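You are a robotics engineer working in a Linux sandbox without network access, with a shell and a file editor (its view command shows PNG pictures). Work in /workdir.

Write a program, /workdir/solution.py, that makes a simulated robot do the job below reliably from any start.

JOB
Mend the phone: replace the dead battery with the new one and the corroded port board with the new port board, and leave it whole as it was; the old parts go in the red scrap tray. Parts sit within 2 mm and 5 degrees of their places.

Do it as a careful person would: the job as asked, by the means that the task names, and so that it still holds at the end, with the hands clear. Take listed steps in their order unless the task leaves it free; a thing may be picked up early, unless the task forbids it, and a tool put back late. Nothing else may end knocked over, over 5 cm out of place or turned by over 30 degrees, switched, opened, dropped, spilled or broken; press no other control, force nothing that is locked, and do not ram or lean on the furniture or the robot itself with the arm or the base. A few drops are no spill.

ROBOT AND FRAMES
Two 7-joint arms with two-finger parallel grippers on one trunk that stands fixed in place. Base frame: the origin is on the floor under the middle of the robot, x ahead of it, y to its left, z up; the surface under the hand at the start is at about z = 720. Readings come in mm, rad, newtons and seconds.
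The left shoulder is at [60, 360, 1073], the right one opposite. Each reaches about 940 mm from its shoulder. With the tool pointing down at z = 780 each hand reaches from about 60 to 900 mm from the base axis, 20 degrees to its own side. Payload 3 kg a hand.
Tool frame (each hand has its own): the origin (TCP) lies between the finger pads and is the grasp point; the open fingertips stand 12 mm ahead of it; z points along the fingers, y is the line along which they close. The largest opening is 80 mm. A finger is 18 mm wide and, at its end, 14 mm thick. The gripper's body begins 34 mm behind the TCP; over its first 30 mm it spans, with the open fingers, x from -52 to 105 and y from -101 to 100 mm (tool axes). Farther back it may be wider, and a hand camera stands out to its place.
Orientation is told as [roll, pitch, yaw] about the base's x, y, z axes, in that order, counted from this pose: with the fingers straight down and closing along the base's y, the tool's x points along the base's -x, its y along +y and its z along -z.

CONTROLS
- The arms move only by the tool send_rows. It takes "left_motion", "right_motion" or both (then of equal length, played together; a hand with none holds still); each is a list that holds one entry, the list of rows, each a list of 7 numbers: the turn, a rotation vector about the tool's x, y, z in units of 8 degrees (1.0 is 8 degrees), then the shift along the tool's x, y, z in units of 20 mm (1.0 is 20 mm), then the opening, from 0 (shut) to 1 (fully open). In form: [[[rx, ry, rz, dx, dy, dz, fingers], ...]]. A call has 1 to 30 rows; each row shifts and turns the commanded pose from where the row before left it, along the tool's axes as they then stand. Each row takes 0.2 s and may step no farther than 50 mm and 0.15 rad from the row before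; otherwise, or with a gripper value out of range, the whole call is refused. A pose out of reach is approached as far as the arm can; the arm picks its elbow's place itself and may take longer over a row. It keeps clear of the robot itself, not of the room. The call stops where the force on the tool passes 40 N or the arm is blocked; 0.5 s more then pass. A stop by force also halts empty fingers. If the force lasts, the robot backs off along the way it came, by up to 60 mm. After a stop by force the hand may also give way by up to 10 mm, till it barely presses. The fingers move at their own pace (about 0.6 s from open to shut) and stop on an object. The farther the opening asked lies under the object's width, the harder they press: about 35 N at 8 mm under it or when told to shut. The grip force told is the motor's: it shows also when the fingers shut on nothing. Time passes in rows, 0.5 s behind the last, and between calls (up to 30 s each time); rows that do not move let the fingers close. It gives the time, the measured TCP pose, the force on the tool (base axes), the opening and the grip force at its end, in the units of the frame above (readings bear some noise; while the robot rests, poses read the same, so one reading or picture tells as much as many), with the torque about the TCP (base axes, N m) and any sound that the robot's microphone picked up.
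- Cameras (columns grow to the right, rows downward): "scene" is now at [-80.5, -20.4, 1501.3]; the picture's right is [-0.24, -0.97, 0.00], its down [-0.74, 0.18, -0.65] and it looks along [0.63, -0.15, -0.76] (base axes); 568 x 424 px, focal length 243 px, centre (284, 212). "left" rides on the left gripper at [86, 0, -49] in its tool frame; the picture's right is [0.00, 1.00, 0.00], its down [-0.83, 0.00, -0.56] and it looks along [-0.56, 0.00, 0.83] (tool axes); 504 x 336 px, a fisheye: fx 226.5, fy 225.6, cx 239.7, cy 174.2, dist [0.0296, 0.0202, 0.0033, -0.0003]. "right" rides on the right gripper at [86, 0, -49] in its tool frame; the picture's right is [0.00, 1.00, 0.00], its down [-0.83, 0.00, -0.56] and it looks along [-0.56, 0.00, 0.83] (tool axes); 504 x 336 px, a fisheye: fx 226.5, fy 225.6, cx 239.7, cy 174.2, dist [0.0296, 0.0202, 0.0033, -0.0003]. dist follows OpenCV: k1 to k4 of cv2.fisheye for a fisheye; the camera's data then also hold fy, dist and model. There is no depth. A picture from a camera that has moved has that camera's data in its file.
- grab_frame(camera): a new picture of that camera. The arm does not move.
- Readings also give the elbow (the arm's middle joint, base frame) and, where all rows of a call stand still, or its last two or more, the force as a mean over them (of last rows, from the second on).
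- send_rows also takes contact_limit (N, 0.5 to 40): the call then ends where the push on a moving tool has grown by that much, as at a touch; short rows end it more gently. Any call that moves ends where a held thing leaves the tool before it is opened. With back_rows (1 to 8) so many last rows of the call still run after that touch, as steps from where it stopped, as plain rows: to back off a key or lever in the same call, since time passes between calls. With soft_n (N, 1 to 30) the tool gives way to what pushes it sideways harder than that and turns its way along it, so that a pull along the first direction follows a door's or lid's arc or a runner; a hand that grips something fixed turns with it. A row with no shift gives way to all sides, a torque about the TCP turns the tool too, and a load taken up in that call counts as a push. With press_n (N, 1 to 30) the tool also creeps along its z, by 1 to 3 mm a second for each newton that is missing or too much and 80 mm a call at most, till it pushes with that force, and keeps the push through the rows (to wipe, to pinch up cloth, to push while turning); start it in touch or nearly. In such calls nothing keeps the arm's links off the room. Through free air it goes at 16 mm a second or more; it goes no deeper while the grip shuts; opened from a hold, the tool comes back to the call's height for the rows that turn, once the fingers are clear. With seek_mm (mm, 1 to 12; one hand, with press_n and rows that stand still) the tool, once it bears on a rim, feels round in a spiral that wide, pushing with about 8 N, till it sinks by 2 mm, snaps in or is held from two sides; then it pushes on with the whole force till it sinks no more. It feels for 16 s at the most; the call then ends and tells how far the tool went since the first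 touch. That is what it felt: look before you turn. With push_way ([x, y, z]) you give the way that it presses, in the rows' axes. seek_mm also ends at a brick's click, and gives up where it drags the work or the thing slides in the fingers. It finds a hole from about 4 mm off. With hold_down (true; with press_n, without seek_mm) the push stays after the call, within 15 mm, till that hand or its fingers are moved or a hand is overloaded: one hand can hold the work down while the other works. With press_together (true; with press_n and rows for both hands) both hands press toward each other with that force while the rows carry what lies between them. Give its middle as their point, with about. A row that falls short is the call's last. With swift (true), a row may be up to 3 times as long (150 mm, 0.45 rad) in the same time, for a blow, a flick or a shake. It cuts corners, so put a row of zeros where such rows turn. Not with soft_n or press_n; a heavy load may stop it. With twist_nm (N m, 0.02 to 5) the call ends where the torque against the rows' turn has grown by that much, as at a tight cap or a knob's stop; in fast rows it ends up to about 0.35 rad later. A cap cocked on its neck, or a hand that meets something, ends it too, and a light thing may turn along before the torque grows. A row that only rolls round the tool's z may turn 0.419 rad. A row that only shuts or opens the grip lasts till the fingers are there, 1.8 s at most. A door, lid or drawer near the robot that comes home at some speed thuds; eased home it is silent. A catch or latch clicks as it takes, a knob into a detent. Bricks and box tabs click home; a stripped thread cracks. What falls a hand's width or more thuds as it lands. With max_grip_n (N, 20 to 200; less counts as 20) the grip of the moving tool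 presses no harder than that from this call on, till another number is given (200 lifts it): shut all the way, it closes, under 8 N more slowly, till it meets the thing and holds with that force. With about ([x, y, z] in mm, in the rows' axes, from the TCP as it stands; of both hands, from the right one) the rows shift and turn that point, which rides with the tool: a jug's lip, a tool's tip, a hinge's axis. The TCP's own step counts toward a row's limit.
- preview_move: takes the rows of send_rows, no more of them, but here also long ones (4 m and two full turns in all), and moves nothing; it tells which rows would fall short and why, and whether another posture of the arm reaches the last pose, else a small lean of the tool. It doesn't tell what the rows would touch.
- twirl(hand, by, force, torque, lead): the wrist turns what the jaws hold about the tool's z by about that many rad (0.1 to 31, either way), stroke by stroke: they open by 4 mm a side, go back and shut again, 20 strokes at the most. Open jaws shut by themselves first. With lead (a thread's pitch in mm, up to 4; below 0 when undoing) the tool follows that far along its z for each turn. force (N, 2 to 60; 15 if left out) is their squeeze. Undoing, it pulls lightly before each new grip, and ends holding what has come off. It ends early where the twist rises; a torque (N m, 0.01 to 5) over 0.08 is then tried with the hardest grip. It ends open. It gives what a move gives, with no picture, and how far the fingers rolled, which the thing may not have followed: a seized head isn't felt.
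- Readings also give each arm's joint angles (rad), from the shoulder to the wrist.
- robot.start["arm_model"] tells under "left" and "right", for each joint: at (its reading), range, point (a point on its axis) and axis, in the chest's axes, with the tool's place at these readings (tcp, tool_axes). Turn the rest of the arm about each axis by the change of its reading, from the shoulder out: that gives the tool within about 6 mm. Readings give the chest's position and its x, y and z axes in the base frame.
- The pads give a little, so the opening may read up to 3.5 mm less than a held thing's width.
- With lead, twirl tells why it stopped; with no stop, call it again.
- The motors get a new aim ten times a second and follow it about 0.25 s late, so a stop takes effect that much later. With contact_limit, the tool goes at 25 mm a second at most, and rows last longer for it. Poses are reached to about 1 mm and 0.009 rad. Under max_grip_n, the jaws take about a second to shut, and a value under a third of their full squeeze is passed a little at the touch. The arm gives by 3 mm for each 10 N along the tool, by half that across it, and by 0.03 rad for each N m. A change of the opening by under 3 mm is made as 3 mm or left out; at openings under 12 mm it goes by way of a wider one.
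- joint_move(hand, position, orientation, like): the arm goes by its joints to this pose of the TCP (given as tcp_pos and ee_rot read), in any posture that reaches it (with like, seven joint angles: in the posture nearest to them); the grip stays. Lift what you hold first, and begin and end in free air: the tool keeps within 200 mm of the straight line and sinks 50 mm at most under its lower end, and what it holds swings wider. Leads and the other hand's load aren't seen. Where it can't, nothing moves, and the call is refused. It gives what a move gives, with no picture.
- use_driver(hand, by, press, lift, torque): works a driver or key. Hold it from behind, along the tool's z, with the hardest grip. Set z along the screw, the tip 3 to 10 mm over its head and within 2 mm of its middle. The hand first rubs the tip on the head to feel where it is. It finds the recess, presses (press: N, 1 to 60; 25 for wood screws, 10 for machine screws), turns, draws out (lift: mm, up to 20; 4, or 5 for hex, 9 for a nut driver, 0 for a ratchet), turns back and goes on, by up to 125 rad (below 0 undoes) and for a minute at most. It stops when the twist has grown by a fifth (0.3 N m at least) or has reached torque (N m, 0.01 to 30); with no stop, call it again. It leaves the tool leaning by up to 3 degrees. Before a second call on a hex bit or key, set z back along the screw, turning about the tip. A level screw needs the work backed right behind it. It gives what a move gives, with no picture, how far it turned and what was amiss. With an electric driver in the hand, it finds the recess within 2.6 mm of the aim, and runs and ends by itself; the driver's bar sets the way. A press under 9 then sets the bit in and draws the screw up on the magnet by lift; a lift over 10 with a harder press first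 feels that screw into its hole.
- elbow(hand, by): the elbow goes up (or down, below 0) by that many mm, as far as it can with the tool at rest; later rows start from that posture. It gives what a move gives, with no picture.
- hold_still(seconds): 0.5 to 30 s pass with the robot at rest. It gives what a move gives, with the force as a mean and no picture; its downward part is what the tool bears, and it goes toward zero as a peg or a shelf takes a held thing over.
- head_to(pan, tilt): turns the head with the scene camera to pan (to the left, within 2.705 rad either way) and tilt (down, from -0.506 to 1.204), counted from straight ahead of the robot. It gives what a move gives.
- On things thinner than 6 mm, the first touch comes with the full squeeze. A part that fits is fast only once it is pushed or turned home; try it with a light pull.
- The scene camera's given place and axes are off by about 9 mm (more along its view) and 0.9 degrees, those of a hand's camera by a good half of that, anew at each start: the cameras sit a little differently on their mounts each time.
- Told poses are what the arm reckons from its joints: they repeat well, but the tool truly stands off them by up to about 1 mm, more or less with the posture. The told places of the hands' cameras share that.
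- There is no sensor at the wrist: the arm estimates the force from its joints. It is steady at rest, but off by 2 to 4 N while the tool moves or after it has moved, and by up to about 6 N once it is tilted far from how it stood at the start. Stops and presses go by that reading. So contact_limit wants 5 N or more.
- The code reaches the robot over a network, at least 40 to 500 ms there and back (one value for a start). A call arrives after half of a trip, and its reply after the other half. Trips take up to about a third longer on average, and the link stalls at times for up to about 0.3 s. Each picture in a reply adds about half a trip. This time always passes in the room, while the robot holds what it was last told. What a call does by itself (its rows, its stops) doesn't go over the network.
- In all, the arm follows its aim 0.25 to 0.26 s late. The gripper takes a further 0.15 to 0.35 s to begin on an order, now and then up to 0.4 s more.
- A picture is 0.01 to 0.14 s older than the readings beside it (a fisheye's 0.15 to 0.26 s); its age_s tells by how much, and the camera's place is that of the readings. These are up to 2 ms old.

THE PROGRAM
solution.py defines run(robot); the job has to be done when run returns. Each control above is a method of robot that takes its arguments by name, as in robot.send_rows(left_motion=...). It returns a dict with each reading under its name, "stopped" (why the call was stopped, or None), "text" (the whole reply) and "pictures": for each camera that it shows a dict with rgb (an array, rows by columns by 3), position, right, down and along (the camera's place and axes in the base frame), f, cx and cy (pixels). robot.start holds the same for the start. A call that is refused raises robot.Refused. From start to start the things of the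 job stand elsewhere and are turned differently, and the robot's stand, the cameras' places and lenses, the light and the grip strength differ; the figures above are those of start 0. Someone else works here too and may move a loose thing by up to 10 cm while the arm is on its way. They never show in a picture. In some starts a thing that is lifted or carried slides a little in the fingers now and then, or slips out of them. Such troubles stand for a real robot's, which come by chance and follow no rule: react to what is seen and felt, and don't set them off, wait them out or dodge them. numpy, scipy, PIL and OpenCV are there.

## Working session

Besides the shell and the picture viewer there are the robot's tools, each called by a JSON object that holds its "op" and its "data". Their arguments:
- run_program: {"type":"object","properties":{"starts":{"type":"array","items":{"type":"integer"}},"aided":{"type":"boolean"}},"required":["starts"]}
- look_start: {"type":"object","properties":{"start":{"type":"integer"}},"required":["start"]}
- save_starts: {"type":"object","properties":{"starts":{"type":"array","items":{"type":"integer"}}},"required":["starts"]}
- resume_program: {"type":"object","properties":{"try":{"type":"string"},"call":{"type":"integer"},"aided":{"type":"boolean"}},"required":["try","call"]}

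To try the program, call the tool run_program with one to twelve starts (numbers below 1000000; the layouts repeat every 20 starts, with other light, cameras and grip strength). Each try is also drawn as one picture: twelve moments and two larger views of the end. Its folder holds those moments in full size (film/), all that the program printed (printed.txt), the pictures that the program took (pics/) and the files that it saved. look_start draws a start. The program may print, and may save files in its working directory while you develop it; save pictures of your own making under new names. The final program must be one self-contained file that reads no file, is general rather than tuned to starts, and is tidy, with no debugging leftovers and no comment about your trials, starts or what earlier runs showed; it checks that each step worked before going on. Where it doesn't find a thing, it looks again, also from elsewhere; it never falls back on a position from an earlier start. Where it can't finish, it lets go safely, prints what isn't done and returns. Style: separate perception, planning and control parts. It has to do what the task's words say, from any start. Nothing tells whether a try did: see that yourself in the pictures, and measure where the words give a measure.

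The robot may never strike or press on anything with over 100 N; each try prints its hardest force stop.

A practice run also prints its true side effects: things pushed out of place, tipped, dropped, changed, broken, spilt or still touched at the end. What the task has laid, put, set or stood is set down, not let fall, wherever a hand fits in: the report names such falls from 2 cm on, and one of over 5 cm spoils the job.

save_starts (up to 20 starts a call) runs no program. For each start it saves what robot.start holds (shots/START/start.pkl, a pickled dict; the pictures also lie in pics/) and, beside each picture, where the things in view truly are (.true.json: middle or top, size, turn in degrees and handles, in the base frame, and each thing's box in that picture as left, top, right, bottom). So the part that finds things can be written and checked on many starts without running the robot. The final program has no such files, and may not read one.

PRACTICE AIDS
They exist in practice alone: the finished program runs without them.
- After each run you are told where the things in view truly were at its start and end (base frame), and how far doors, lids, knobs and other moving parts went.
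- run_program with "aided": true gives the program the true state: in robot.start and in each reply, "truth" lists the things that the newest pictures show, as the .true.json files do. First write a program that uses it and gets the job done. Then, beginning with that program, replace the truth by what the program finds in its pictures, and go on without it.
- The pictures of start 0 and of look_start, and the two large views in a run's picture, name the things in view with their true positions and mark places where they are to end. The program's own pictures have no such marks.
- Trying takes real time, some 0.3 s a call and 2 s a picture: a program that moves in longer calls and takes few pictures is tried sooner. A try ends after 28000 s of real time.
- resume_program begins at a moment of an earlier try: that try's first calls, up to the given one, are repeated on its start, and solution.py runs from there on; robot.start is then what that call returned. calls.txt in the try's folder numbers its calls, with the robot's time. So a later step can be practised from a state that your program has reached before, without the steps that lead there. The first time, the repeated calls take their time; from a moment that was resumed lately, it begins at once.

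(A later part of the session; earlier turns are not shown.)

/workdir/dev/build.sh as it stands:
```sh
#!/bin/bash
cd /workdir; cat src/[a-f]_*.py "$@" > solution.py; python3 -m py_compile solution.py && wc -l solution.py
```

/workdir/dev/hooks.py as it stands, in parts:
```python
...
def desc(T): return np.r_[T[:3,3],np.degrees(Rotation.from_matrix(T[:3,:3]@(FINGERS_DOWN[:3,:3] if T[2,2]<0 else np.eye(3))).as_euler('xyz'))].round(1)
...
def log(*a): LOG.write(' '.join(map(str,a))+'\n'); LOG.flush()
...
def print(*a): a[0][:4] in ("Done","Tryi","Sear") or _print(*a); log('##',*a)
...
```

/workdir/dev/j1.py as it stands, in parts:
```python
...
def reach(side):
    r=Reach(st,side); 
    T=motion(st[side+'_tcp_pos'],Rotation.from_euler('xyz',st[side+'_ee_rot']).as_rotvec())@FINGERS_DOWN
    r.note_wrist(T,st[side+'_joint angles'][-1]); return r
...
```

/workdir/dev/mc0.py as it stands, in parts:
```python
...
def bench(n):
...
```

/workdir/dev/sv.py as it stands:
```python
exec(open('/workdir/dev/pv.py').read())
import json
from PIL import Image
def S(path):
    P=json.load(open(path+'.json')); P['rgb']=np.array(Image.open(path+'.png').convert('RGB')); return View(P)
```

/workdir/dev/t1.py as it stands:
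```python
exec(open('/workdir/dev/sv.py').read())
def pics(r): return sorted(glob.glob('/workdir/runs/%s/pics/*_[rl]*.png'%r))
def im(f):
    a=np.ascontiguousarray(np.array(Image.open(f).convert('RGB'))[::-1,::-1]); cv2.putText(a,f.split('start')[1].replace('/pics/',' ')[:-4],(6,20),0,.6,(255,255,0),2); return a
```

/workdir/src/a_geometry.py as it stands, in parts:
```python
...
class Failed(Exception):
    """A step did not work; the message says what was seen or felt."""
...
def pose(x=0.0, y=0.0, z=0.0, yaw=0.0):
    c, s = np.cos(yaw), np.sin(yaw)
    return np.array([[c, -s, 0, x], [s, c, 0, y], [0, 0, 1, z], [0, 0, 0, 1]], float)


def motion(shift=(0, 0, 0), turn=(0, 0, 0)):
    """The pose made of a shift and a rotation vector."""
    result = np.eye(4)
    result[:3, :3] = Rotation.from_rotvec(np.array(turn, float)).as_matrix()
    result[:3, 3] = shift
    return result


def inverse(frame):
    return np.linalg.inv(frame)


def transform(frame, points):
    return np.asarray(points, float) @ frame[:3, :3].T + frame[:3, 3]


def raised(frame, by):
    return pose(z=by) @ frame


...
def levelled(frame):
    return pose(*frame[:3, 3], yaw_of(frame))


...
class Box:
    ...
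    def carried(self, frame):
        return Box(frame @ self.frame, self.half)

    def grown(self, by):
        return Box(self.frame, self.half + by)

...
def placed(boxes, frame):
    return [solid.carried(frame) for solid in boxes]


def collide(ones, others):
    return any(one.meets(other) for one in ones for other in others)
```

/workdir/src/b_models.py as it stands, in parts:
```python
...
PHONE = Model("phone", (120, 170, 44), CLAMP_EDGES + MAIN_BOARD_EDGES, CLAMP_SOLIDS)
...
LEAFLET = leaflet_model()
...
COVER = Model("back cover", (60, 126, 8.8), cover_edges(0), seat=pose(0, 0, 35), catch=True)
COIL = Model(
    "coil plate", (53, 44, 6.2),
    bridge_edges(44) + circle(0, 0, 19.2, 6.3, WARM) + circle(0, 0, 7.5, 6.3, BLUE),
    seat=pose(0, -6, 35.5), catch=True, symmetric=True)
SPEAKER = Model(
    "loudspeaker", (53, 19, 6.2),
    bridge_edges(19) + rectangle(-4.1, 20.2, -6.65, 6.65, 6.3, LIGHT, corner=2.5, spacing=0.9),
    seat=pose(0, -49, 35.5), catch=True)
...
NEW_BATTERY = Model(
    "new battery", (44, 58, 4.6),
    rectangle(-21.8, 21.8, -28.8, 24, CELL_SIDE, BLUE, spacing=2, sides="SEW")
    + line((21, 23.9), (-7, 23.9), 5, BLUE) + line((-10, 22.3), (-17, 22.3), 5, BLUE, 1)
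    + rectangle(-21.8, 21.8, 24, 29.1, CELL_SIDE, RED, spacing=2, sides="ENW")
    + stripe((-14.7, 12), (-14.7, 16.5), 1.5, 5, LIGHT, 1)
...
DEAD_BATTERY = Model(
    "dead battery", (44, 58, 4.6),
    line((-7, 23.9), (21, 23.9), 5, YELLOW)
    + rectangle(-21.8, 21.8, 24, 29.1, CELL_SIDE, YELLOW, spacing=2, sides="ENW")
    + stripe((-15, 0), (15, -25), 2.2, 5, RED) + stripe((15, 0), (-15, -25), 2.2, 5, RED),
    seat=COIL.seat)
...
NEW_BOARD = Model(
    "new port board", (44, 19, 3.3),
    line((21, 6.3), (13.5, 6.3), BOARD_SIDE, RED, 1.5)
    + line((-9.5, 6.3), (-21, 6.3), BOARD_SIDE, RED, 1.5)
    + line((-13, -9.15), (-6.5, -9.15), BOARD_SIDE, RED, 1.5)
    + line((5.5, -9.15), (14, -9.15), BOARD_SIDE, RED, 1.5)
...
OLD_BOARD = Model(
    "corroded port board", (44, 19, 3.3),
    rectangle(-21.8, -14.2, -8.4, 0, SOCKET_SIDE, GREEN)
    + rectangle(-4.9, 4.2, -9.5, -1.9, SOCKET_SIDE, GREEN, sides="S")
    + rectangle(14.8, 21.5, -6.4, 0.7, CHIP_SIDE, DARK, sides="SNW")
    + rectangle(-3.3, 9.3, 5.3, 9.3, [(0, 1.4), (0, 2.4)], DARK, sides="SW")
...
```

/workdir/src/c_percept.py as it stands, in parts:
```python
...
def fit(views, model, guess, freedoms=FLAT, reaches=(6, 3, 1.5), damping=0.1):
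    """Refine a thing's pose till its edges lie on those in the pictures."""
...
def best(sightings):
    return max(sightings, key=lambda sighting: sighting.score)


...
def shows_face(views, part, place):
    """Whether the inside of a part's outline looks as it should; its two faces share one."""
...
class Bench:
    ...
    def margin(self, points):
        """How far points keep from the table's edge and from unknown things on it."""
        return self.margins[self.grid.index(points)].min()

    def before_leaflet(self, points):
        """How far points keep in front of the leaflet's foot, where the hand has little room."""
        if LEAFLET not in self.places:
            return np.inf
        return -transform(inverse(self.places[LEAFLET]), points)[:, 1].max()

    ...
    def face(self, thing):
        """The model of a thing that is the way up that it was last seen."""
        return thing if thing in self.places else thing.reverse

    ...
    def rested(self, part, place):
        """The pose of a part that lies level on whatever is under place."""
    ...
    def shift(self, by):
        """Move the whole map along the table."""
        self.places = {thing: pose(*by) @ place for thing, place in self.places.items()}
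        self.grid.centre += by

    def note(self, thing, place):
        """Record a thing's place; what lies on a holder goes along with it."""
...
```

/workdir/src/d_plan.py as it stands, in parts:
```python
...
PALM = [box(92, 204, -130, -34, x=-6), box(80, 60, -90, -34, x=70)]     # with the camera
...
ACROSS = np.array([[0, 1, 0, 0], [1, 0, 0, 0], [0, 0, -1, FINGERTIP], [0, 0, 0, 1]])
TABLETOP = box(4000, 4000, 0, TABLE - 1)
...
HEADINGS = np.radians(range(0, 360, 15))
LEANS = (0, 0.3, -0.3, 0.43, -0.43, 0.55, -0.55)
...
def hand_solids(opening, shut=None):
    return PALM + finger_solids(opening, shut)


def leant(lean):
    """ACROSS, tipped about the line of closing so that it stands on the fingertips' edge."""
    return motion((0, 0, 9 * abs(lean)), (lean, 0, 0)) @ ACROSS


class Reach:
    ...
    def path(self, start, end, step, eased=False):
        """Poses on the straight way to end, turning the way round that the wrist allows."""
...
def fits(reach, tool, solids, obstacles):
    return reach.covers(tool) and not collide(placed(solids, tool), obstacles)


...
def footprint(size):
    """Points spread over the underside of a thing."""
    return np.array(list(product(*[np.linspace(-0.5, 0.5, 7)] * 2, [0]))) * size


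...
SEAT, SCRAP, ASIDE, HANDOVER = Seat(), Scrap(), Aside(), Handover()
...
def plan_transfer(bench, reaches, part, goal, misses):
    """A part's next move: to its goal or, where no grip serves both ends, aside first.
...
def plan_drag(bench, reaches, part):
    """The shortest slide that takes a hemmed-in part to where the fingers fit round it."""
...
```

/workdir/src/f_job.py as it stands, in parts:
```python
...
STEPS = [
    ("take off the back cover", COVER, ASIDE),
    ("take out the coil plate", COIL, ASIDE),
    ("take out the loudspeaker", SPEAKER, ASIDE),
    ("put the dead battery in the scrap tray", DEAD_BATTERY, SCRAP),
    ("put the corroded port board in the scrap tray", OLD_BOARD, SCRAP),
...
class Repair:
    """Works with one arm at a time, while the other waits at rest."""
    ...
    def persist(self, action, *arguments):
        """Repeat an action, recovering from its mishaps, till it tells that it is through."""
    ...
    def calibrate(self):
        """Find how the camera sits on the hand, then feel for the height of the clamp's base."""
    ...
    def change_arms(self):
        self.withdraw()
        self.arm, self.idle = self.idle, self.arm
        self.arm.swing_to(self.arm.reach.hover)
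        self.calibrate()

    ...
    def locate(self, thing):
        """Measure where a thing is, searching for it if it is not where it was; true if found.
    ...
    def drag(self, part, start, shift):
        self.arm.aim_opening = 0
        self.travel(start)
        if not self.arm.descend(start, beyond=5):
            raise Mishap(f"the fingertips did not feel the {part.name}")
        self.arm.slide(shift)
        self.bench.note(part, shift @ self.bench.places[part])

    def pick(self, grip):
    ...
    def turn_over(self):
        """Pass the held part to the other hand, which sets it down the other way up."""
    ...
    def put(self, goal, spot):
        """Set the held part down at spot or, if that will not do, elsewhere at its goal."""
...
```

View /workdir/my/a.png

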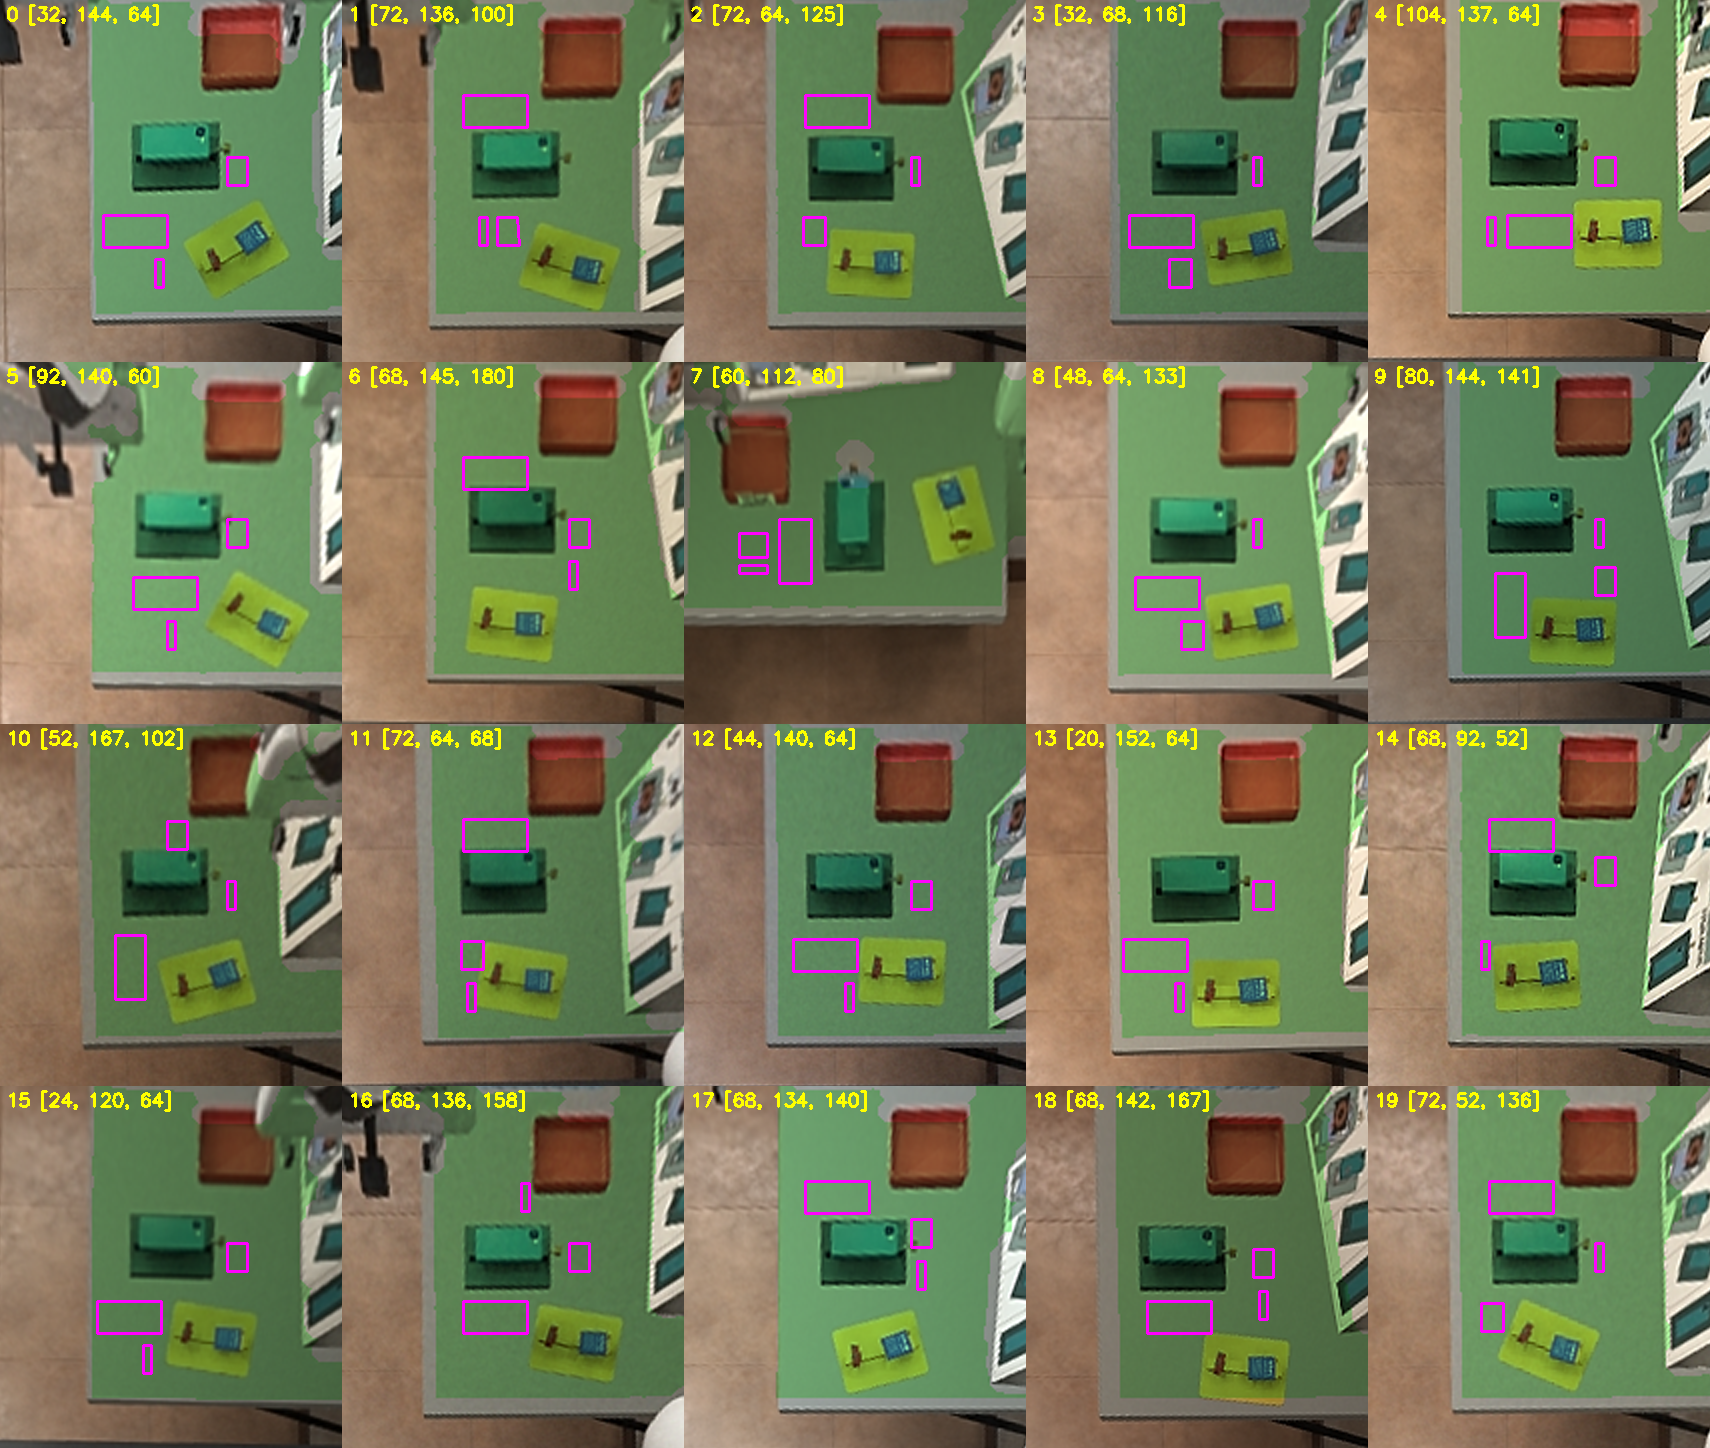

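```bash
cd /workdir/dev; cat > mc3.py <<'E'
from mc0 import *
rng=np.random.default_rng(int(sys.argv[1])); N=int(sys.argv[2])
for n in [10]:
    b,rs=bench(n)
    for w,p,g in STEPS[:7]:
        pl=plan_transfer(b,rs,p,g,[]); b.note(p,b.rested(p,pl.spot))
    base=dict(b.places); PH=inverse(b.places[PHONE])
    for k in range(N):
        b.places=dict(base); mover=(COVER,COIL,SPEAKER)[k%3]
        for _ in range(500):
            a=rng.uniform(0,6.3); d=rng.uniform(50,100); new=pose(d*np.cos(a),d*np.sin(a))@b.places[mover]@pose(yaw=rng.uniform(-.45,.45))
            others=[x.grown([5,5,0]) for th,p in b.places.items() if th is not mover for x in placed(th.solids,p)]
            if not collide(placed(mover.solids,raised(new,.5)),others) and b.margin(transform(new,footprint(mover.size)))>0: break
        else: continue
        b.note(mover,new); o=[]
        for w,p,g in STEPS[7:10]:
            for _ in range(4):
                try: pl=plan_transfer(b,rs,p,g,[]) or plan_drag(b,rs,p)
                except Failed: break
                if isinstance(pl,Drag): o.append(('drag',p.name,desc(PH@b.places[p]),pl.shift[:2,3])); b.note(p,pl.shift@b.places[p])
                else:
                    o.append((p.name,desc(PH@b.places[p]),desc(pl.grip.hold@inverse(ACROSS)),desc(PH@pl.spot))); b.note(p,b.rested(p,pl.spot))
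                    if pl.goal is g: break
            else: print(*o,sep='\n'); print()
E
timeout 500 python3 mc3.py 0 90 > o0.txt 2>&1 & timeout 500 python3 mc3.py 1 90 > o1.txt 2>&1; wait; cat o0.txt o1.txt | cut -c1-220 | head -30
```

```text
('drag', 'loudspeaker', array([-33.42, 186.02,   0.  ,   0.  ,   0.  , -13.8 ]), array([14.14, 14.14]))
('drag', 'loudspeaker', array([-47.56, 171.88,   0.  ,   0.  ,   0.  , -13.8 ]), array([17.32, 10.  ]))
('drag', 'loudspeaker', array([-64.88, 161.88,   0.  ,   0.  ,   0.  , -13.8 ]), array([10.  , 17.32]))
('loudspeaker', array([-74.88, 144.56,   0.  ,   0.  ,   0.  , -13.8 ]), array([ 0.  ,  0.  ,  7.3 , 17.19,  0.  , 90.  ]), array([  12., -132.,    0.,    0.,    0.,    0.]))
```

```bash
cd /workdir/dev; cat > flip.py <<'E'

# ---- practice only: turn one part over and forget it; push one part up to the leaflet and forget it
_adv5=Repair.advance; _done5=set(); _rng5=[]
def _flip(s,part):
    b=s.bench
    def flip():
        if b.face(part).upturned: return True
        s.calibrate()
        if not s.locate(part): raise Failed('lost')
        if b.face(part).upturned: return True
        plan=plan_transfer(b,(s.arm.reach,s.idle.reach),part,HANDOVER,[])
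        if plan.reach is s.idle.reach: s.change_arms(); return False
        s.pick(plan.grip)
        if plan.goal is HANDOVER: s.turn_over()
        else: s.put(plan.goal,plan.spot)
    s.persist(flip); log('   DRAG-FLIPPED',part.name)
    b.note(part,pose(*_rng5[0].uniform(-25,25,2))@b.places[part.reverse]); s.misses=[]
def _leaf(s):
    b=s.bench; L=b.places[LEAFLET]
    mover=min((b.face(p) for p in (COVER,COIL,SPEAKER)),key=lambda p:b.before_leaflet(b.places[p][None,:3,3]))
    s.locate(mover); place=b.places[mover]; body=mover.solids[0].carried(place); obs=b.solids(without=mover)
    for d,side,lean,yaw in product((100,90,80,70,60,45),(0,30,-30),LEANS,HEADINGS):
        shift=pose(*(d*L[:2,1]+side*L[:2,0])); start=levelled(place@pose(z=mover.height))@pose(yaw=yaw)@leant(lean)
        solids=[*hand_solids(0),body.grown([1,1,-1]).carried(inverse(start))]
        if collide(placed(PALM,start),[TABLETOP]): continue
        if all(fits(s.arm.reach,t,solids,obs) for t in s.arm.reach.path(start,shift@start,10)[::-1]):
            log('   DRAG-LEAF',mover.name,d,lean,round(b.before_leaflet((shift@place)[None,:3,3]))); s.drag(mover,start,shift); b.places[mover]=place; return
    log('   DRAG-LEAF none')
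def _adv6(s,part,goal):
    if not _rng5:
        _rng5.append(np.random.default_rng(int(s.robot.start['pictures']['scene']['rgb'].sum())+3))
        _rng5.append((COVER,COIL,SPEAKER,DEAD_BATTERY,OLD_BOARD,NEW_BOARD,NEW_BATTERY)[_rng5[0].integers(7)]); log('   DRAG-WILL',_rng5[1].name)
    if part is _rng5[1] and 'flip' not in _done5: _done5.add('flip'); _flip(s,part)
    if part is SPEAKER and goal is SEAT and 'leaf' not in _done5: _done5.add('leaf'); _leaf(s)
    return _adv5(s,part,goal)
Repair.advance=_adv6
E
cd ..; dev/build.sh dev/hooks.py dev/flip.py; cat dev/sum.sh; cat dev/lg.sh
```

```text
1807 solution.py
#!/bin/bash
# troubles of a batch
for f in /workdir/runs/$1_*/log.txt; do awk -v f=$(basename $(dirname $f)) '/^[0-9]+ /{n=$1} /truth/{t=$0} /STOP/&&!/left the tool/{print substr(f,10),n,substr($0,index($0,"STOP"),90)} /DRAG|CRASH|## Stopped|## Search/{print substr(f,10),n,$0} /## Trying/&&!/dropped/{print substr(f,10), n, substr($0,18,78), "|", t} /DROP/{d++} END{print substr(f,10),"END",n,"drops",d+0}' $f; done | sed 's/  */ /g; s/truth//; s/the right hand was stopped in row//' | cut -c1-135
#!/bin/bash
# lg.sh run from to
awk -v a=$2 -v b=$3 '/^[0-9]+ /{n=$1} n>=a && n<=b' /workdir/runs/$1/log.txt | sed 's/  */ /g; s/vs guess/g/; s/\[ /[/g' | cut -c1-140
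```

{"op": "run_program", "data": {"starts": [440,442,443,445,446,447,448,450,451,454], "aided": true}}

```text
start 440: the program ran to its end; ended at 919 s after 451 calls; force stops 0; side effects: none; picture: runs/035_start440/film.png
truly, at the start (base frame, mm): new port board middle [411.0, -92.0, 732.0], turned -160.0 degrees; new battery middle [452.0, -166.0, 732.0], turned -145.0 degrees; back cover middle [610.0, -18.0, 759.0], turned -180.0 degrees; red scrap tray top [805.0, -143.0, 724.0], turned -180.0 degrees; leaflet middle [648.0, -401.0, 853.0], turned -180.0 degrees; clamped phone middle [610.0, -27.0, 740.0], turned -180.0 degrees; new parts mat middle [435.0, -136.0, 725.0], turned -151.0 degrees; red scrap tray middle [805.0, -143.0, 734.0], turned -180.0 degrees
truly, at the end (base frame, mm): new port board middle [610.0, 32.0, 757.0], turned 180.0 degrees; new battery middle [610.0, -12.0, 758.0], turned 180.0 degrees; back cover middle [610.0, -18.0, 759.0], turned -180.0 degrees; dead battery middle [805.0, -174.0, 726.0], turned 180.0 degrees; corroded port board middle [804.0, -127.0, 726.0], turned -180.0 degrees; red scrap tray top [805.0, -143.0, 724.0], turned -180.0 degrees; leaflet middle [648.0, -401.0, 853.0], turned -180.0 degrees

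start 442: the program ran to its end; ended at 995 s after 475 calls; force stops 0; side effects: none; picture: runs/035_start442/film.png
truly, at the start (base frame, mm): new port board middle [379.0, -7.0, 732.0], turned 168.0 degrees; new battery middle [374.0, -92.0, 732.0], turned -177.0 degrees; back cover middle [560.0, -18.0, 759.0], turned -180.0 degrees; red scrap tray top [755.0, -143.0, 724.0], turned -180.0 degrees; leaflet middle [534.0, -376.0, 853.0], turned -168.0 degrees; clamped phone middle [560.0, -27.0, 740.0], turned -180.0 degrees; red scrap tray middle [755.0, -143.0, 734.0], turned -180.0 degrees; new parts mat middle [376.0, -57.0, 725.0], turned 177.0 degrees
truly, at the end (base frame, mm): back cover middle [560.0, -18.0, 759.0], turned 180.0 degrees; dead battery middle [764.0, -162.0, 726.0], turned 0.0 degrees; corroded port board middle [714.0, -127.0, 726.0], turned 90.0 degrees; red scrap tray top [755.0, -143.0, 724.0], turned -180.0 degrees; leaflet middle [534.0, -376.0, 853.0], turned -168.0 degrees

start 443: the program ran to its end; ended at 1028 s after 503 calls; force stops 0; side effects: none; picture: runs/035_start443/film.png
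truly, at the start (base frame, mm): new port board middle [391.0, -73.0, 732.0], turned 180.0 degrees; new battery middle [405.0, -157.0, 732.0], turned -165.0 degrees; back cover middle [560.0, -18.0, 759.0], turned -180.0 degrees; red scrap tray top [755.0, -143.0, 724.0], turned -180.0 degrees; leaflet middle [619.0, -359.0, 853.0], turned 177.0 degrees; red scrap tray middle [755.0, -143.0, 734.0], turned -180.0 degrees; new parts mat middle [399.0, -123.0, 725.0], turned -171.0 degrees; clamped phone middle [560.0, -27.0, 740.0], turned -180.0 degrees; charge port board middle [958.0, -183.0, 732.0], turned 163.0 degrees
truly, at the end (base frame, mm): back cover middle [560.0, -18.0, 759.0], turned 180.0 degrees; dead battery middle [755.0, -111.0, 726.0], turned 180.0 degrees; corroded port board middle [754.0, -159.0, 726.0], turned 180.0 degrees; red scrap tray top [755.0, -143.0, 724.0], turned 180.0 degrees; leaflet middle [619.0, -359.0, 853.0], turned 177.0 degrees

start 445: the program ran to its end; ended at 882 s after 457 calls; force stops 0; side effects: none; picture: runs/035_start445/film.png
truly, at the start (base frame, mm): new port board middle [507.0, -133.0, 732.0], turned 142.0 degrees; new battery middle [465.0, -207.0, 732.0], turned 157.0 degrees; back cover middle [660.0, -18.0, 759.0], turned -180.0 degrees; red scrap tray top [855.0, -143.0, 724.0], turned -180.0 degrees; new parts mat middle [482.0, -177.0, 725.0], turned 151.0 degrees; clamped phone middle [660.0, -27.0, 740.0], turned -180.0 degrees; leaflet middle [764.0, -398.0, 853.0], turned 180.0 degrees; red scrap tray middle [855.0, -143.0, 734.0], turned -180.0 degrees
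truly, at the end (base frame, mm): new port board middle [660.0, 31.0, 757.0], turned -180.0 degrees; new battery middle [660.0, -12.0, 758.0], turned -180.0 degrees; back cover middle [660.0, -18.0, 759.0], turned -180.0 degrees; dead battery middle [863.0, -175.0, 726.0], turned 0.0 degrees; corroded port board middle [823.0, -128.0, 726.0], turned 91.0 degrees; red scrap tray top [853.0, -144.0, 724.0], turned -179.0 degrees; new parts mat middle [482.0, -177.0, 725.0], turned 151.0 degrees

start 446: the program ran to its end; ended at 1047 s after 564 calls; force stops 0; side effects: none; picture: runs/035_start446/film.png
truly, at the start (base frame, mm): new port board middle [368.0, 31.0, 732.0], turned 164.0 degrees; new battery middle [358.0, -54.0, 732.0], turned 179.0 degrees; back cover middle [560.0, -18.0, 759.0], turned -180.0 degrees; red scrap tray top [755.0, -143.0, 724.0], turned -180.0 degrees; leaflet middle [635.0, -395.0, 853.0], turned -171.0 degrees; clamped phone middle [560.0, -27.0, 740.0], turned -180.0 degrees; new parts mat middle [362.0, -19.0, 725.0], turned 173.0 degrees; red scrap tray middle [755.0, -143.0, 734.0], turned -180.0 degrees
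truly, at the end (base frame, mm): back cover middle [560.0, -18.0, 759.0], turned 179.0 degrees; dead battery middle [754.0, -174.0, 726.0], turned 180.0 degrees; corroded port board middle [755.0, -111.0, 726.0], turned -180.0 degrees; red scrap tray top [755.0, -143.0, 724.0], turned -180.0 degrees; leaflet middle [635.0, -395.0, 853.0], turned -171.0 degrees

start 447: the program ran to its end; ended at 1322 s after 606 calls; force stops 0; side effects: none; picture: runs/035_start447/film.png
truly, at the start (base frame, mm): new port board middle [698.0, -151.0, 732.0], turned -85.0 degrees; new battery middle [780.0, -130.0, 732.0], turned -70.0 degrees; back cover middle [718.0, 60.0, 759.0], turned -90.0 degrees; red scrap tray top [843.0, 255.0, 724.0], turned -90.0 degrees; new parts mat middle [746.0, -138.0, 725.0], turned -76.0 degrees; clamped phone middle [727.0, 60.0, 740.0], turned -90.0 degrees; camera bezel middle [633.0, 460.0, 731.0], turned -78.0 degrees
truly, at the end (base frame, mm): back cover middle [718.0, 60.0, 759.0], turned -90.0 degrees; dead battery middle [811.0, 254.0, 726.0], turned -90.0 degrees; corroded port board middle [797.0, 298.0, 726.0], turned 0.0 degrees; red scrap tray top [843.0, 255.0, 724.0], turned -90.0 degrees

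start 448: the program ran to its end; ended at 1098 s after 371 calls; force stops 0; side effects: none; picture: runs/035_start448/film.png
truly, at the start (base frame, mm): new port board middle [429.0, -85.0, 732.0], turned 180.0 degrees; new battery middle [442.0, -169.0, 732.0], turned -165.0 degrees; back cover middle [610.0, -18.0, 759.0], turned -180.0 degrees; red scrap tray top [805.0, -143.0, 724.0], turned -180.0 degrees; leaflet middle [542.0, -364.0, 853.0], turned -173.0 degrees; new parts mat middle [436.0, -134.0, 725.0], turned -171.0 degrees; clamped phone middle [610.0, -27.0, 740.0], turned -180.0 degrees; red scrap tray middle [805.0, -143.0, 734.0], turned -180.0 degrees
truly, at the end (base frame, mm): new port board middle [805.0, -128.0, 726.0], turned -180.0 degrees; new battery middle [442.0, -169.0, 732.0], turned -165.0 degrees; loudspeaker middle [612.0, -138.0, 723.0], turned 180.0 degrees; coil plate middle [406.0, -6.0, 723.0], turned 179.0 degrees; back cover middle [490.0, 42.0, 724.0], turned 180.0 degrees; dead battery middle [806.0, -174.0, 726.0], turned -180.0 degrees; corroded port board middle [408.0, 65.0, 722.0], turned 0.0 degrees; red scrap tray top [805.0, -143.0, 724.0], turned -180.0 degrees; leaflet middle [542.0, -364.0, 853.0], turned -173.0 degrees
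Stopped: the new port board is nowhere to be seen.
Not done: fit the new port board; fit the new battery; refit the loudspeaker; refit the coil plate; refit the back cover; see that the dead battery is still in the tray; see that the corroded port board is still in the tray.

start 450: the program ran to its end; ended at 1085 s after 538 calls; force stops 0; side effects: none; picture: runs/035_start450/film.png
truly, at the start (base frame, mm): new port board middle [459.0, -149.0, 732.0], turned -175.0 degrees; new battery middle [479.0, -232.0, 732.0], turned -160.0 degrees; back cover middle [660.0, -118.0, 759.0], turned -180.0 degrees; red scrap tray top [855.0, -243.0, 724.0], turned -180.0 degrees; new parts mat middle [471.0, -198.0, 725.0], turned -166.0 degrees; clamped phone middle [660.0, -127.0, 740.0], turned -180.0 degrees; leaflet middle [723.0, -439.0, 853.0], turned 180.0 degrees
truly, at the end (base frame, mm): new port board middle [660.0, -69.0, 757.0], turned -180.0 degrees; new battery middle [660.0, -111.0, 758.0], turned 180.0 degrees; back cover middle [660.0, -118.0, 759.0], turned -180.0 degrees; dead battery middle [826.0, -249.0, 726.0], turned 90.0 degrees; corroded port board middle [850.0, -291.0, 726.0], turned 180.0 degrees; red scrap tray top [847.0, -243.0, 724.0], turned -180.0 degrees; new parts mat middle [471.0, -198.0, 725.0], turned -166.0 degrees

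start 451: the program ran to its end; ended at 1056 s after 384 calls; force stops 0; side effects: none; picture: runs/035_start451/film.png
truly, at the start (base frame, mm): new port board middle [379.0, -51.0, 732.0], turned 160.0 degrees; new battery middle [363.0, -134.0, 732.0], turned 175.0 degrees; back cover middle [560.0, -68.0, 759.0], turned -180.0 degrees; red scrap tray top [755.0, -193.0, 724.0], turned -180.0 degrees; leaflet middle [511.0, -397.0, 853.0], turned -179.0 degrees; clamped phone middle [560.0, -77.0, 740.0], turned -180.0 degrees; new parts mat middle [369.0, -100.0, 725.0], turned 169.0 degrees; red scrap tray middle [755.0, -193.0, 734.0], turned -180.0 degrees
truly, at the end (base frame, mm): new port board middle [755.0, -231.0, 726.0], turned 0.0 degrees; new battery middle [363.0, -134.0, 732.0], turned 175.0 degrees; loudspeaker middle [560.0, -188.0, 723.0], turned -180.0 degrees; coil plate middle [441.0, 17.0, 723.0], turned -180.0 degrees; back cover middle [681.0, -31.0, 724.0], turned 180.0 degrees; dead battery middle [754.0, -161.0, 726.0], turned -180.0 degrees; corroded port board middle [358.0, 28.0, 722.0], turned 0.0 degrees; red scrap tray top [755.0, -193.0, 724.0], turned -180.0 degrees; leaflet middle [511.0, -397.0, 853.0], turned -179.0 degrees
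Stopped: the new port board is nowhere to be seen.
Not done: fit the new port board; fit the new battery; refit the loudspeaker; refit the coil plate; refit the back cover; see that the dead battery is still in the tray; see that the corroded port board is still in the tray.

start 454: the program ran to its end; ended at 954 s after 491 calls; force stops 0; side effects: none; picture: runs/035_start454/film.png
truly, at the start (base frame, mm): new port board middle [431.0, 24.0, 732.0], turned 175.0 degrees; new battery middle [436.0, -61.0, 732.0], turned -170.0 degrees; back cover middle [610.0, -18.0, 759.0], turned -180.0 degrees; red scrap tray top [805.0, -143.0, 724.0], turned -180.0 degrees; leaflet middle [572.0, -348.0, 853.0], turned 175.0 degrees; clamped phone middle [610.0, -27.0, 740.0], turned -180.0 degrees; new parts mat middle [434.0, -26.0, 725.0], turned -176.0 degrees; red scrap tray middle [805.0, -143.0, 734.0], turned -180.0 degrees
truly, at the end (base frame, mm): back cover middle [610.0, -18.0, 759.0], turned 180.0 degrees; dead battery middle [804.0, -167.0, 726.0], turned -180.0 degrees; red scrap tray top [805.0, -143.0, 724.0], turned -180.0 degrees; leaflet middle [572.0, -348.0, 853.0], turned 175.0 degrees
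```

```bash
cd /workdir; dev/sum.sh 035; for r in 448 451; do grep -E "SPOT|##|FLIPP" runs/035_start$r/log.txt | sed 's/  */ /g' | grep -A12 FLIPPED | cut -c1-130; done
```

```text
440 32 DRAG-WILL coil plate
440 90 DRAG-FLIPPED coil plate
440 96 ## Searching for the coil plate.
440 258 DRAG-LEAF loudspeaker 100 0.3 73
440 283 ## Searching for the loudspeaker.
440 END 451 drops 0
442 32 DRAG-WILL dead battery
442 134 DRAG-FLIPPED dead battery
442 140 ## Searching for the dead battery.
442 277 DRAG-LEAF loudspeaker 60 0.3 67
442 458 ## Searching for the dead battery.
442 END 475 drops 0
443 32 DRAG-WILL back cover
443 63 DRAG-FLIPPED back cover
443 76 ## Searching for the back cover.
443 304 DRAG-LEAF loudspeaker 60 0 53
443 END 503 drops 0
445 32 DRAG-WILL dead battery
445 134 DRAG-FLIPPED dead battery
445 141 ## Searching for the dead battery.
445 283 DRAG-LEAF coil plate 90 0.3 68
445 338 ## Searching for the coil plate.
445 END 457 drops 0
446 32 DRAG-WILL loudspeaker
446 112 DRAG-FLIPPED loudspeaker
446 130 ## Searching for the loudspeaker.
446 333 DRAG-LEAF coil plate 90 0.3 73
446 413 ## Searching for the coil plate.
446 END 564 drops 0
447 34 DRAG-WILL loudspeaker
447 51 the left hand was stopped in row 5 (left hand): the held thing left the tool; | 
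447 126 DRAG-FLIPPED loudspeaker
447 175 ## Searching for the loudspeaker.
447 423 DRAG-LEAF coil plate 45 0 237
447 END 606 drops 0
448 32 DRAG-WILL corroded port board
448 158 DRAG-FLIPPED corroded port board
448 164 ## Searching for the corroded port board.
448 224 ## Searching for the new port board.
448 368 ## Stopped: the new port board is nowhere to be seen.
448 END 371 drops 0
450 32 DRAG-WILL corroded port board
450 158 DRAG-FLIPPED corroded port board
450 164 ## Searching for the corroded port board.
450 301 DRAG-LEAF loudspeaker 45 0.3 67
450 324 DRAG loudspeaker [ 659.5 -273.1 738.2 0. 0. -74.1] [20. 0.] 0.2s
450 343 DRAG loudspeaker [ 668. -273.1 738.2 0. 0. -74.3] [20. 0.] 0.2s
450 356 DRAG loudspeaker [ 681.7 -272.7 738.2 0. 0. -74.2] [20. 0.] 0.2s
450 369 DRAG loudspeaker [ 696.8 -272.5 738.2 0. 0. -74.5] [20. 0.] 0.2s
450 382 DRAG loudspeaker [ 713.5 -272.2 738.2 0. 0. -74.4] [10. 17.32] 1.6s
450 END 538 drops 0
451 32 DRAG-WILL corroded port board
451 158 DRAG-FLIPPED corroded port board
451 164 ## Searching for the corroded port board.
451 206 ## Searching for the new port board.
451 382 ## Stopped: the new port board is nowhere to be seen.
451 END 384 drops 0
454 32 DRAG-WILL dead battery
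454 134 DRAG-FLIPPED dead battery
454 141 ## Searching for the dead battery.
454 276 DRAG-LEAF none
454 365  10 (right hand): the held thing left the too |  back cover [ 676. -5. 738. -180. 28.]
454 383 the back cover is not held; the fingers are 36 mm apart. |  back cover [680. -6. 737. 179. 25.]
454 END 491 drops 0
 DRAG-FLIPPED corroded port board
 SPOT 164 corroded port board 0.34 [400.9 63.9 720. 0. 0. -1.1] vs guess [ -4.3 18.6 0. 178.8] 8.9s
## Searching for the corroded port board.
 SPOT 167 corroded port board 0.47 [426.2 80.7 686.7 -3.7 -8.3 166.9] vs guess [-29.6 1.9 -33.3 -13.2] 7.7s
 SPOT 170 corroded port board 0.47 [384.8 67.4 668.8 -6.7 -1.4 -10.8] vs guess [ 11.8 15.1 -51.2 169.1] 7.1s
 SPOT 173 corroded port board 0.47 [384.2 54.8 668.5 -5.3 -0.3 -9.4] vs guess [ 12.4 27.7 -51.5 170.5] 7.4s
 SPOT 177 corroded port board 0.42 [ 401.2 52.3 765.4 -2.7 0.5 -168.7] vs guess [-4.6 30.3 45.4 11.1] 7.3s
 SPOT 180 corroded port board 0.52 [428.2 47.5 684.9 10.1 -3.7 -8.7] vs guess [-31.5 35.1 -35.1 171.2] 7.9s
 SPOT 187 corroded port board 0.64 [ 428.9 -85.6 730. 0. 0. -177.8] vs guess [ 23.7 -121.7 66. -169.8] 7.8s
 SPOT 193 corroded port board 0.86 [428.1 -85.3 730. 0. 0. 179.6] vs guess [ 0.8 -0.4 0. -2.6] 0.2s
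 SPOT 212 corroded port board 0.84 [ 804.8 -129. 724. 0. 0. -179.9] vs guess [ 0.7 1.4 0. -0.1] 0.2s
## Done: put the corroded port board in the scrap tray.
 SPOT 218 new port board 0.51 [ 484.4 -30.1 724.5 -6.2 0.6 -174.1] vs guess [ -48.4 -104.6 -5.5 5.6] 6.7s
 DRAG-FLIPPED corroded port board
 SPOT 164 corroded port board 0.37 [ 369.1 23.9 736.1 8.5 -5. -176.2] vs guess [ 8.5 -20.2 16.1 3.9] 8.2s
## Searching for the corroded port board.
 SPOT 167 corroded port board 0.56 [382.7 -35.6 720. 0. 0. -5.6] vs guess [ -5.3 39.2 0. 174.5] 7.9s
 SPOT 173 corroded port board 0.76 [379.4 -50. 730. 0. 0. 160.3] vs guess [ -1.9 -14.7 10. 165.9] 8.7s
 SPOT 180 corroded port board 0.81 [378.9 -49.9 730. 0. 0. 160. ] vs guess [ 0.5 0.1 0. -0.3] 0.2s
 SPOT 200 corroded port board 0.83 [ 755.5 -231.4 724. 0. 0. -0.1] vs guess [-1.3 -0.4 0. -0.1] 0.2s
## Done: put the corroded port board in the scrap tray.
 SPOT 206 new port board 0.42 [431.8 14.8 728.2 -1.8 -15.7 66.8] vs guess [ -61.1 -115.2 -1.8 -112.6] 7.3s
## Searching for the new port board.
 SPOT 209 new port board 0.51 [ 358.7 -153.3 723. 0. 0. -140.9] vs guess [10.2 53.7 -7. 39.7] 5.9s
 SPOT 215 new port board 0.43 [419.4 -43. 764.2 5.5 -4.9 -39.6] vs guess [-116.6 -47.3 41.2 101.3] 6.8s
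 SPOT 218 new port board 0.55 [ 383. -156.2 762.1 2.4 -1.7 -155.3] vs guess [-14.1 56.4 32.1 25.3] 5.9s
```

```bash
cd /workdir/dev; cat pv.py | head -50; cat u1.py | head -40
```

```text
import pickle, glob, sys
for f in ('a_geometry','b_models','c_percept','d_plan','e_control','f_job'): exec(open('/workdir/src/%s.py'%f).read())
from vis import save, grid, big, load
np.set_printoptions(suppress=True,linewidth=170,precision=2)
def fingers(T,op):
    return placed([b for s in (1,-1) for b in (box(24,20,-12,14.5,y=s*(op/2+7.5)),box(30,44,-40,-2,y=s*(op/2+20)))],T)
def V(f,mount=NOMINAL_MOUNT):
    P=load('/workdir/runs/'+f+'.pkl'); T=np.eye(4); T[:3,:3]=P['R']; T[:3,3]=P['tcp']
    v=View(P,T,mount,fingers(T,P['open'])); v.P=P; v.name=f; return v
def desc(T): return np.r_[T[:3,3],np.degrees(Rotation.from_matrix(T[:3,:3]).as_euler('xyz'))].round(2)
def draw(v,items,s=3,pad=15,size=None):
    im=big(np.clip(v.rgb,0,255).astype(np.uint8),s); allp=[]
    for m,T in items:
        M=match_edges(v,m,T,1.5); uv=v.project(transform(T,M.points)); allp.append(uv); ok=(abs(M.misses(v,T))<1)&(M.weights>0)
        for q,o in zip(uv,ok): cv2.circle(im,tuple(np.rint((q+.5)*s-.5).astype(int).tolist()),1,(0,255,0) if o else (255,0,255),-1)
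    if size:
        c=np.concatenate(allp); c=(c.max(0)+c.min(0))/2*s if len(c) else np.array([250,170])*s
        im=cv2.getRectSubPix(im,size,tuple(np.rint(c)+.5))
    return im[::-1,::-1]
def peredge(model,obs,usez=True):
    """obs: list of (view,pose). per edge offset and dz"""
    for e in model.edges:
        m=Model('',model.size,[e],model.solids); rows=[];b=[]
        ring=np.ptp(e.normals[:,0])>1
        for v,T in obs:
            M=match_edges(v,m,T,3)
            if not len(M.points): continue
            d=np.linalg.norm(e.points[None,:,-1,:2]-M.points[:,None,:2],axis=2).argmin(1); N=e.normals[d]; r=M.misses(v,T)
            J=[(EdgeMatches(M.points+dd*.1,M.pixels,M.normals,M.weights).misses(v,T)-r)*10 for dd in [N,np.array([0,0,1.])]+([np.array([1.,0,0]),np.array([0,1.,0])] if ring else [])]
            k=M.weights>.3; rows.append(np.array(J).T[k]); b.append(r[k])
        if not rows: print('none'); continue
        A=np.concatenate(rows);b=np.concatenate(b)
        o=least_squares(lambda x:np.r_[A@x+b,x[1]*(.3 if usez else 100)],np.zeros(A.shape[1]),loss='soft_l1',f_scale=.3)
        print(e.points[:,-1].mean(0).round(1),'ring' if ring else e.normals[0,:2].round(),'off,dz',o.x.round(2),'n',len(b),'res %.2f -> %.2f'%(np.median(abs(b)),np.median(abs(o.fun))))
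MODELS={m.name:m for m in (COVER,COIL,SPEAKER,NEW_BATTERY,DEAD_BATTERY,NEW_BOARD,OLD_BOARD,LEAFLET,*HOLDERS)}
def W(run,n,mount=None):
    P=load('/workdir/runs/%s/p%03d.pkl'%(run,n)); v=View(P,P['tool'],P['mount'] if mount is None else mount,[Box(*b) for b in P['blockers']]); v.P=P; return v
def B(v):
    b=Bench.__new__(Bench); b.unseen=[]; b.places={MODELS[k]:p for k,p in v.P['state']['places'].items()}; return b
import sys; sys.argv.append('x')
exec(open('/workdir/dev/t7.py').read())
import time
def test(run,vs,m):
    print('==',run,m.name,vs[0][1].P['truth'][m.name]); t=vs[0][1].P['truth'][m.name]
    b=B(vs[0][1]); b.track=lambda v:[]
    b.places[m]=pose(t[0]+30,t[1]-20,720)
    t0=time.time(); a=b.spot_in_any([x for _,x in vs],m.reverse,b.places[m]); f=b.spot_in_any([x for _,x in vs],m,b.places[m]); print('   %.2f'%a.score,desc(a.pose).round(),'front %.2f'%f.score,round(time.time()-t0))
    for n,v in []:
        t0=time.time(); s=b.spot([v],m.reverse,b.places[m]); a=b._measure([x for _,x in vs],m.reverse,s.pose)
        print(n,'%.2f'%s.score,desc(s.pose).round(),'all %.2f'%a.score,desc(a.pose).round(),'%.0fs'%(time.time()-t0))
V1=views('019_start212'); V1=[x for x in V1 if x[0]>137]
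test('019_start212',V1[:5],DEAD_BATTERY); test('019_start212',V1[5:10],DEAD_BATTERY)
for r in ('032_start4','034_start7'):
    V1=views(r)[-5:]
    for m in PARTS: test(r,V1,m)
```

```bash
cd /workdir/dev; cat > tw.py <<'E'
exec(open('/workdir/dev/t1.py').read())
import re,os,collections
PARTS=(NEW_BOARD,OLD_BOARD,NEW_BATTERY,DEAD_BATTERY)
FAM={NEW_BOARD:PARTS[:2],OLD_BOARD:PARTS[:2],NEW_BATTERY:PARTS[2:],DEAD_BATTERY:PARTS[2:]}
nm=lambda m:m.name[:5]+m.name[-2:]+('^' if m.upturned else '')
res=collections.defaultdict(list)
for f in sorted(glob.glob('/workdir/runs/03[2-5]_*/log.txt')+glob.glob('/workdir/runs/029_*/log.txt')):
    run=f.split('/')[-2]; ps=sorted(int(x[-7:-4]) for x in glob.glob('/workdir/runs/%s/p[0-9]*.pkl'%run))
    for l in open(f):
        m=re.match(r'\s*SPOT (\d+) ([a-z ]+) ([\d.]+) \[([^\]]*)\]',l)
        if not m or MODELS[m[2]] not in PARTS or float(m[3])<.8: continue
        n=int(m[1]); vs=[W(run,k) for k in ps if k<=n][-2:]; x=np.array(m[4].split(),float)
        T=motion(x[:3],Rotation.from_euler('xyz',x[3:],degrees=True).as_rotvec())
        sc={}
        for p in FAM[MODELS[m[2]]]:
            for q in (p,p.reverse):
                s=best(fit(vs,q,T@pose(yaw=y),reaches=[1.5]) for y in (0,np.pi)); sc[q]=s.score*shows_face(vs,q,s.pose)
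        top=max((q for q in sc if q.name==m[2]),key=sc.get)
        if run[-3:] in('448','451') and n>170 and top is OLD_BOARD: top=NEW_BOARD
        for q in sc: res[nm(top),nm(q)].append(sc[q])
for k,v in sorted(res.items()): print(k,len(v),np.percentile(v,[0,10,50,90,100]))
E
python3 tw.py
```

```text
('corrord', 'corrord') 59 [0.34 0.86 0.9  0.94 0.95]
('corrord', 'corrord^') 59 [0.15 0.28 0.34 0.39 0.43]
('corrord', 'new prd') 59 [0.   0.38 0.48 0.58 0.63]
('corrord', 'new prd^') 59 [0.04 0.06 0.2  0.3  0.34]
('corrord^', 'corrord') 21 [0.   0.   0.   0.36 0.5 ]
('corrord^', 'corrord^') 21 [0.02 0.1  0.77 0.96 0.98]
('corrord^', 'new prd') 21 [0.   0.   0.   0.47 0.48]
('corrord^', 'new prd^') 21 [0.   0.04 0.66 0.7  0.77]
('dead ry', 'dead ry') 77 [0.   0.   0.96 1.   1.  ]
('dead ry', 'dead ry^') 77 [0. 0. 0. 0. 0.]
('dead ry', 'new bry') 77 [0.   0.   0.37 0.72 0.77]
('dead ry', 'new bry^') 77 [0. 0. 0. 0. 0.]
('dead ry^', 'dead ry') 51 [0. 0. 0. 0. 0.]
('dead ry^', 'dead ry^') 51 [0.47 0.55 0.83 0.98 1.  ]
('dead ry^', 'new bry') 51 [0.   0.   0.   0.   0.37]
('dead ry^', 'new bry^') 51 [0.   0.03 0.29 0.73 0.99]
('new bry', 'dead ry') 53 [0. 0. 0. 0. 0.]
('new bry', 'dead ry^') 53 [0. 0. 0. 0. 0.]
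('new bry', 'new bry') 53 [0.81 0.9  0.95 0.98 1.  ]
('new bry', 'new bry^') 53 [0. 0. 0. 0. 0.]
('new bry^', 'dead ry') 8 [0. 0. 0. 0. 0.]
('new bry^', 'dead ry^') 8 [0.57 0.61 0.64 0.69 0.74]
('new bry^', 'new bry') 8 [0. 0. 0. 0. 0.]
('new bry^', 'new bry^') 8 [0.65 0.66 0.76 0.83 0.88]
('new prd', 'corrord') 60 [0.   0.69 0.8  0.89 0.97]
('new prd', 'corrord^') 60 [0.02 0.12 0.15 0.21 0.29]
('new prd', 'new prd') 60 [0.   0.9  0.99 1.   1.  ]
('new prd', 'new prd^') 60 [0.   0.13 0.35 0.48 0.64]
('new prd^', 'corrord') 13 [0. 0. 0. 0. 0.]
('new prd^', 'corrord^') 13 [0.11 0.12 0.16 0.21 0.3 ]
('new prd^', 'new prd') 13 [0. 0. 0. 0. 0.]
('new prd^', 'new prd^') 13 [0.09 0.17 0.99 1.   1.  ]
```

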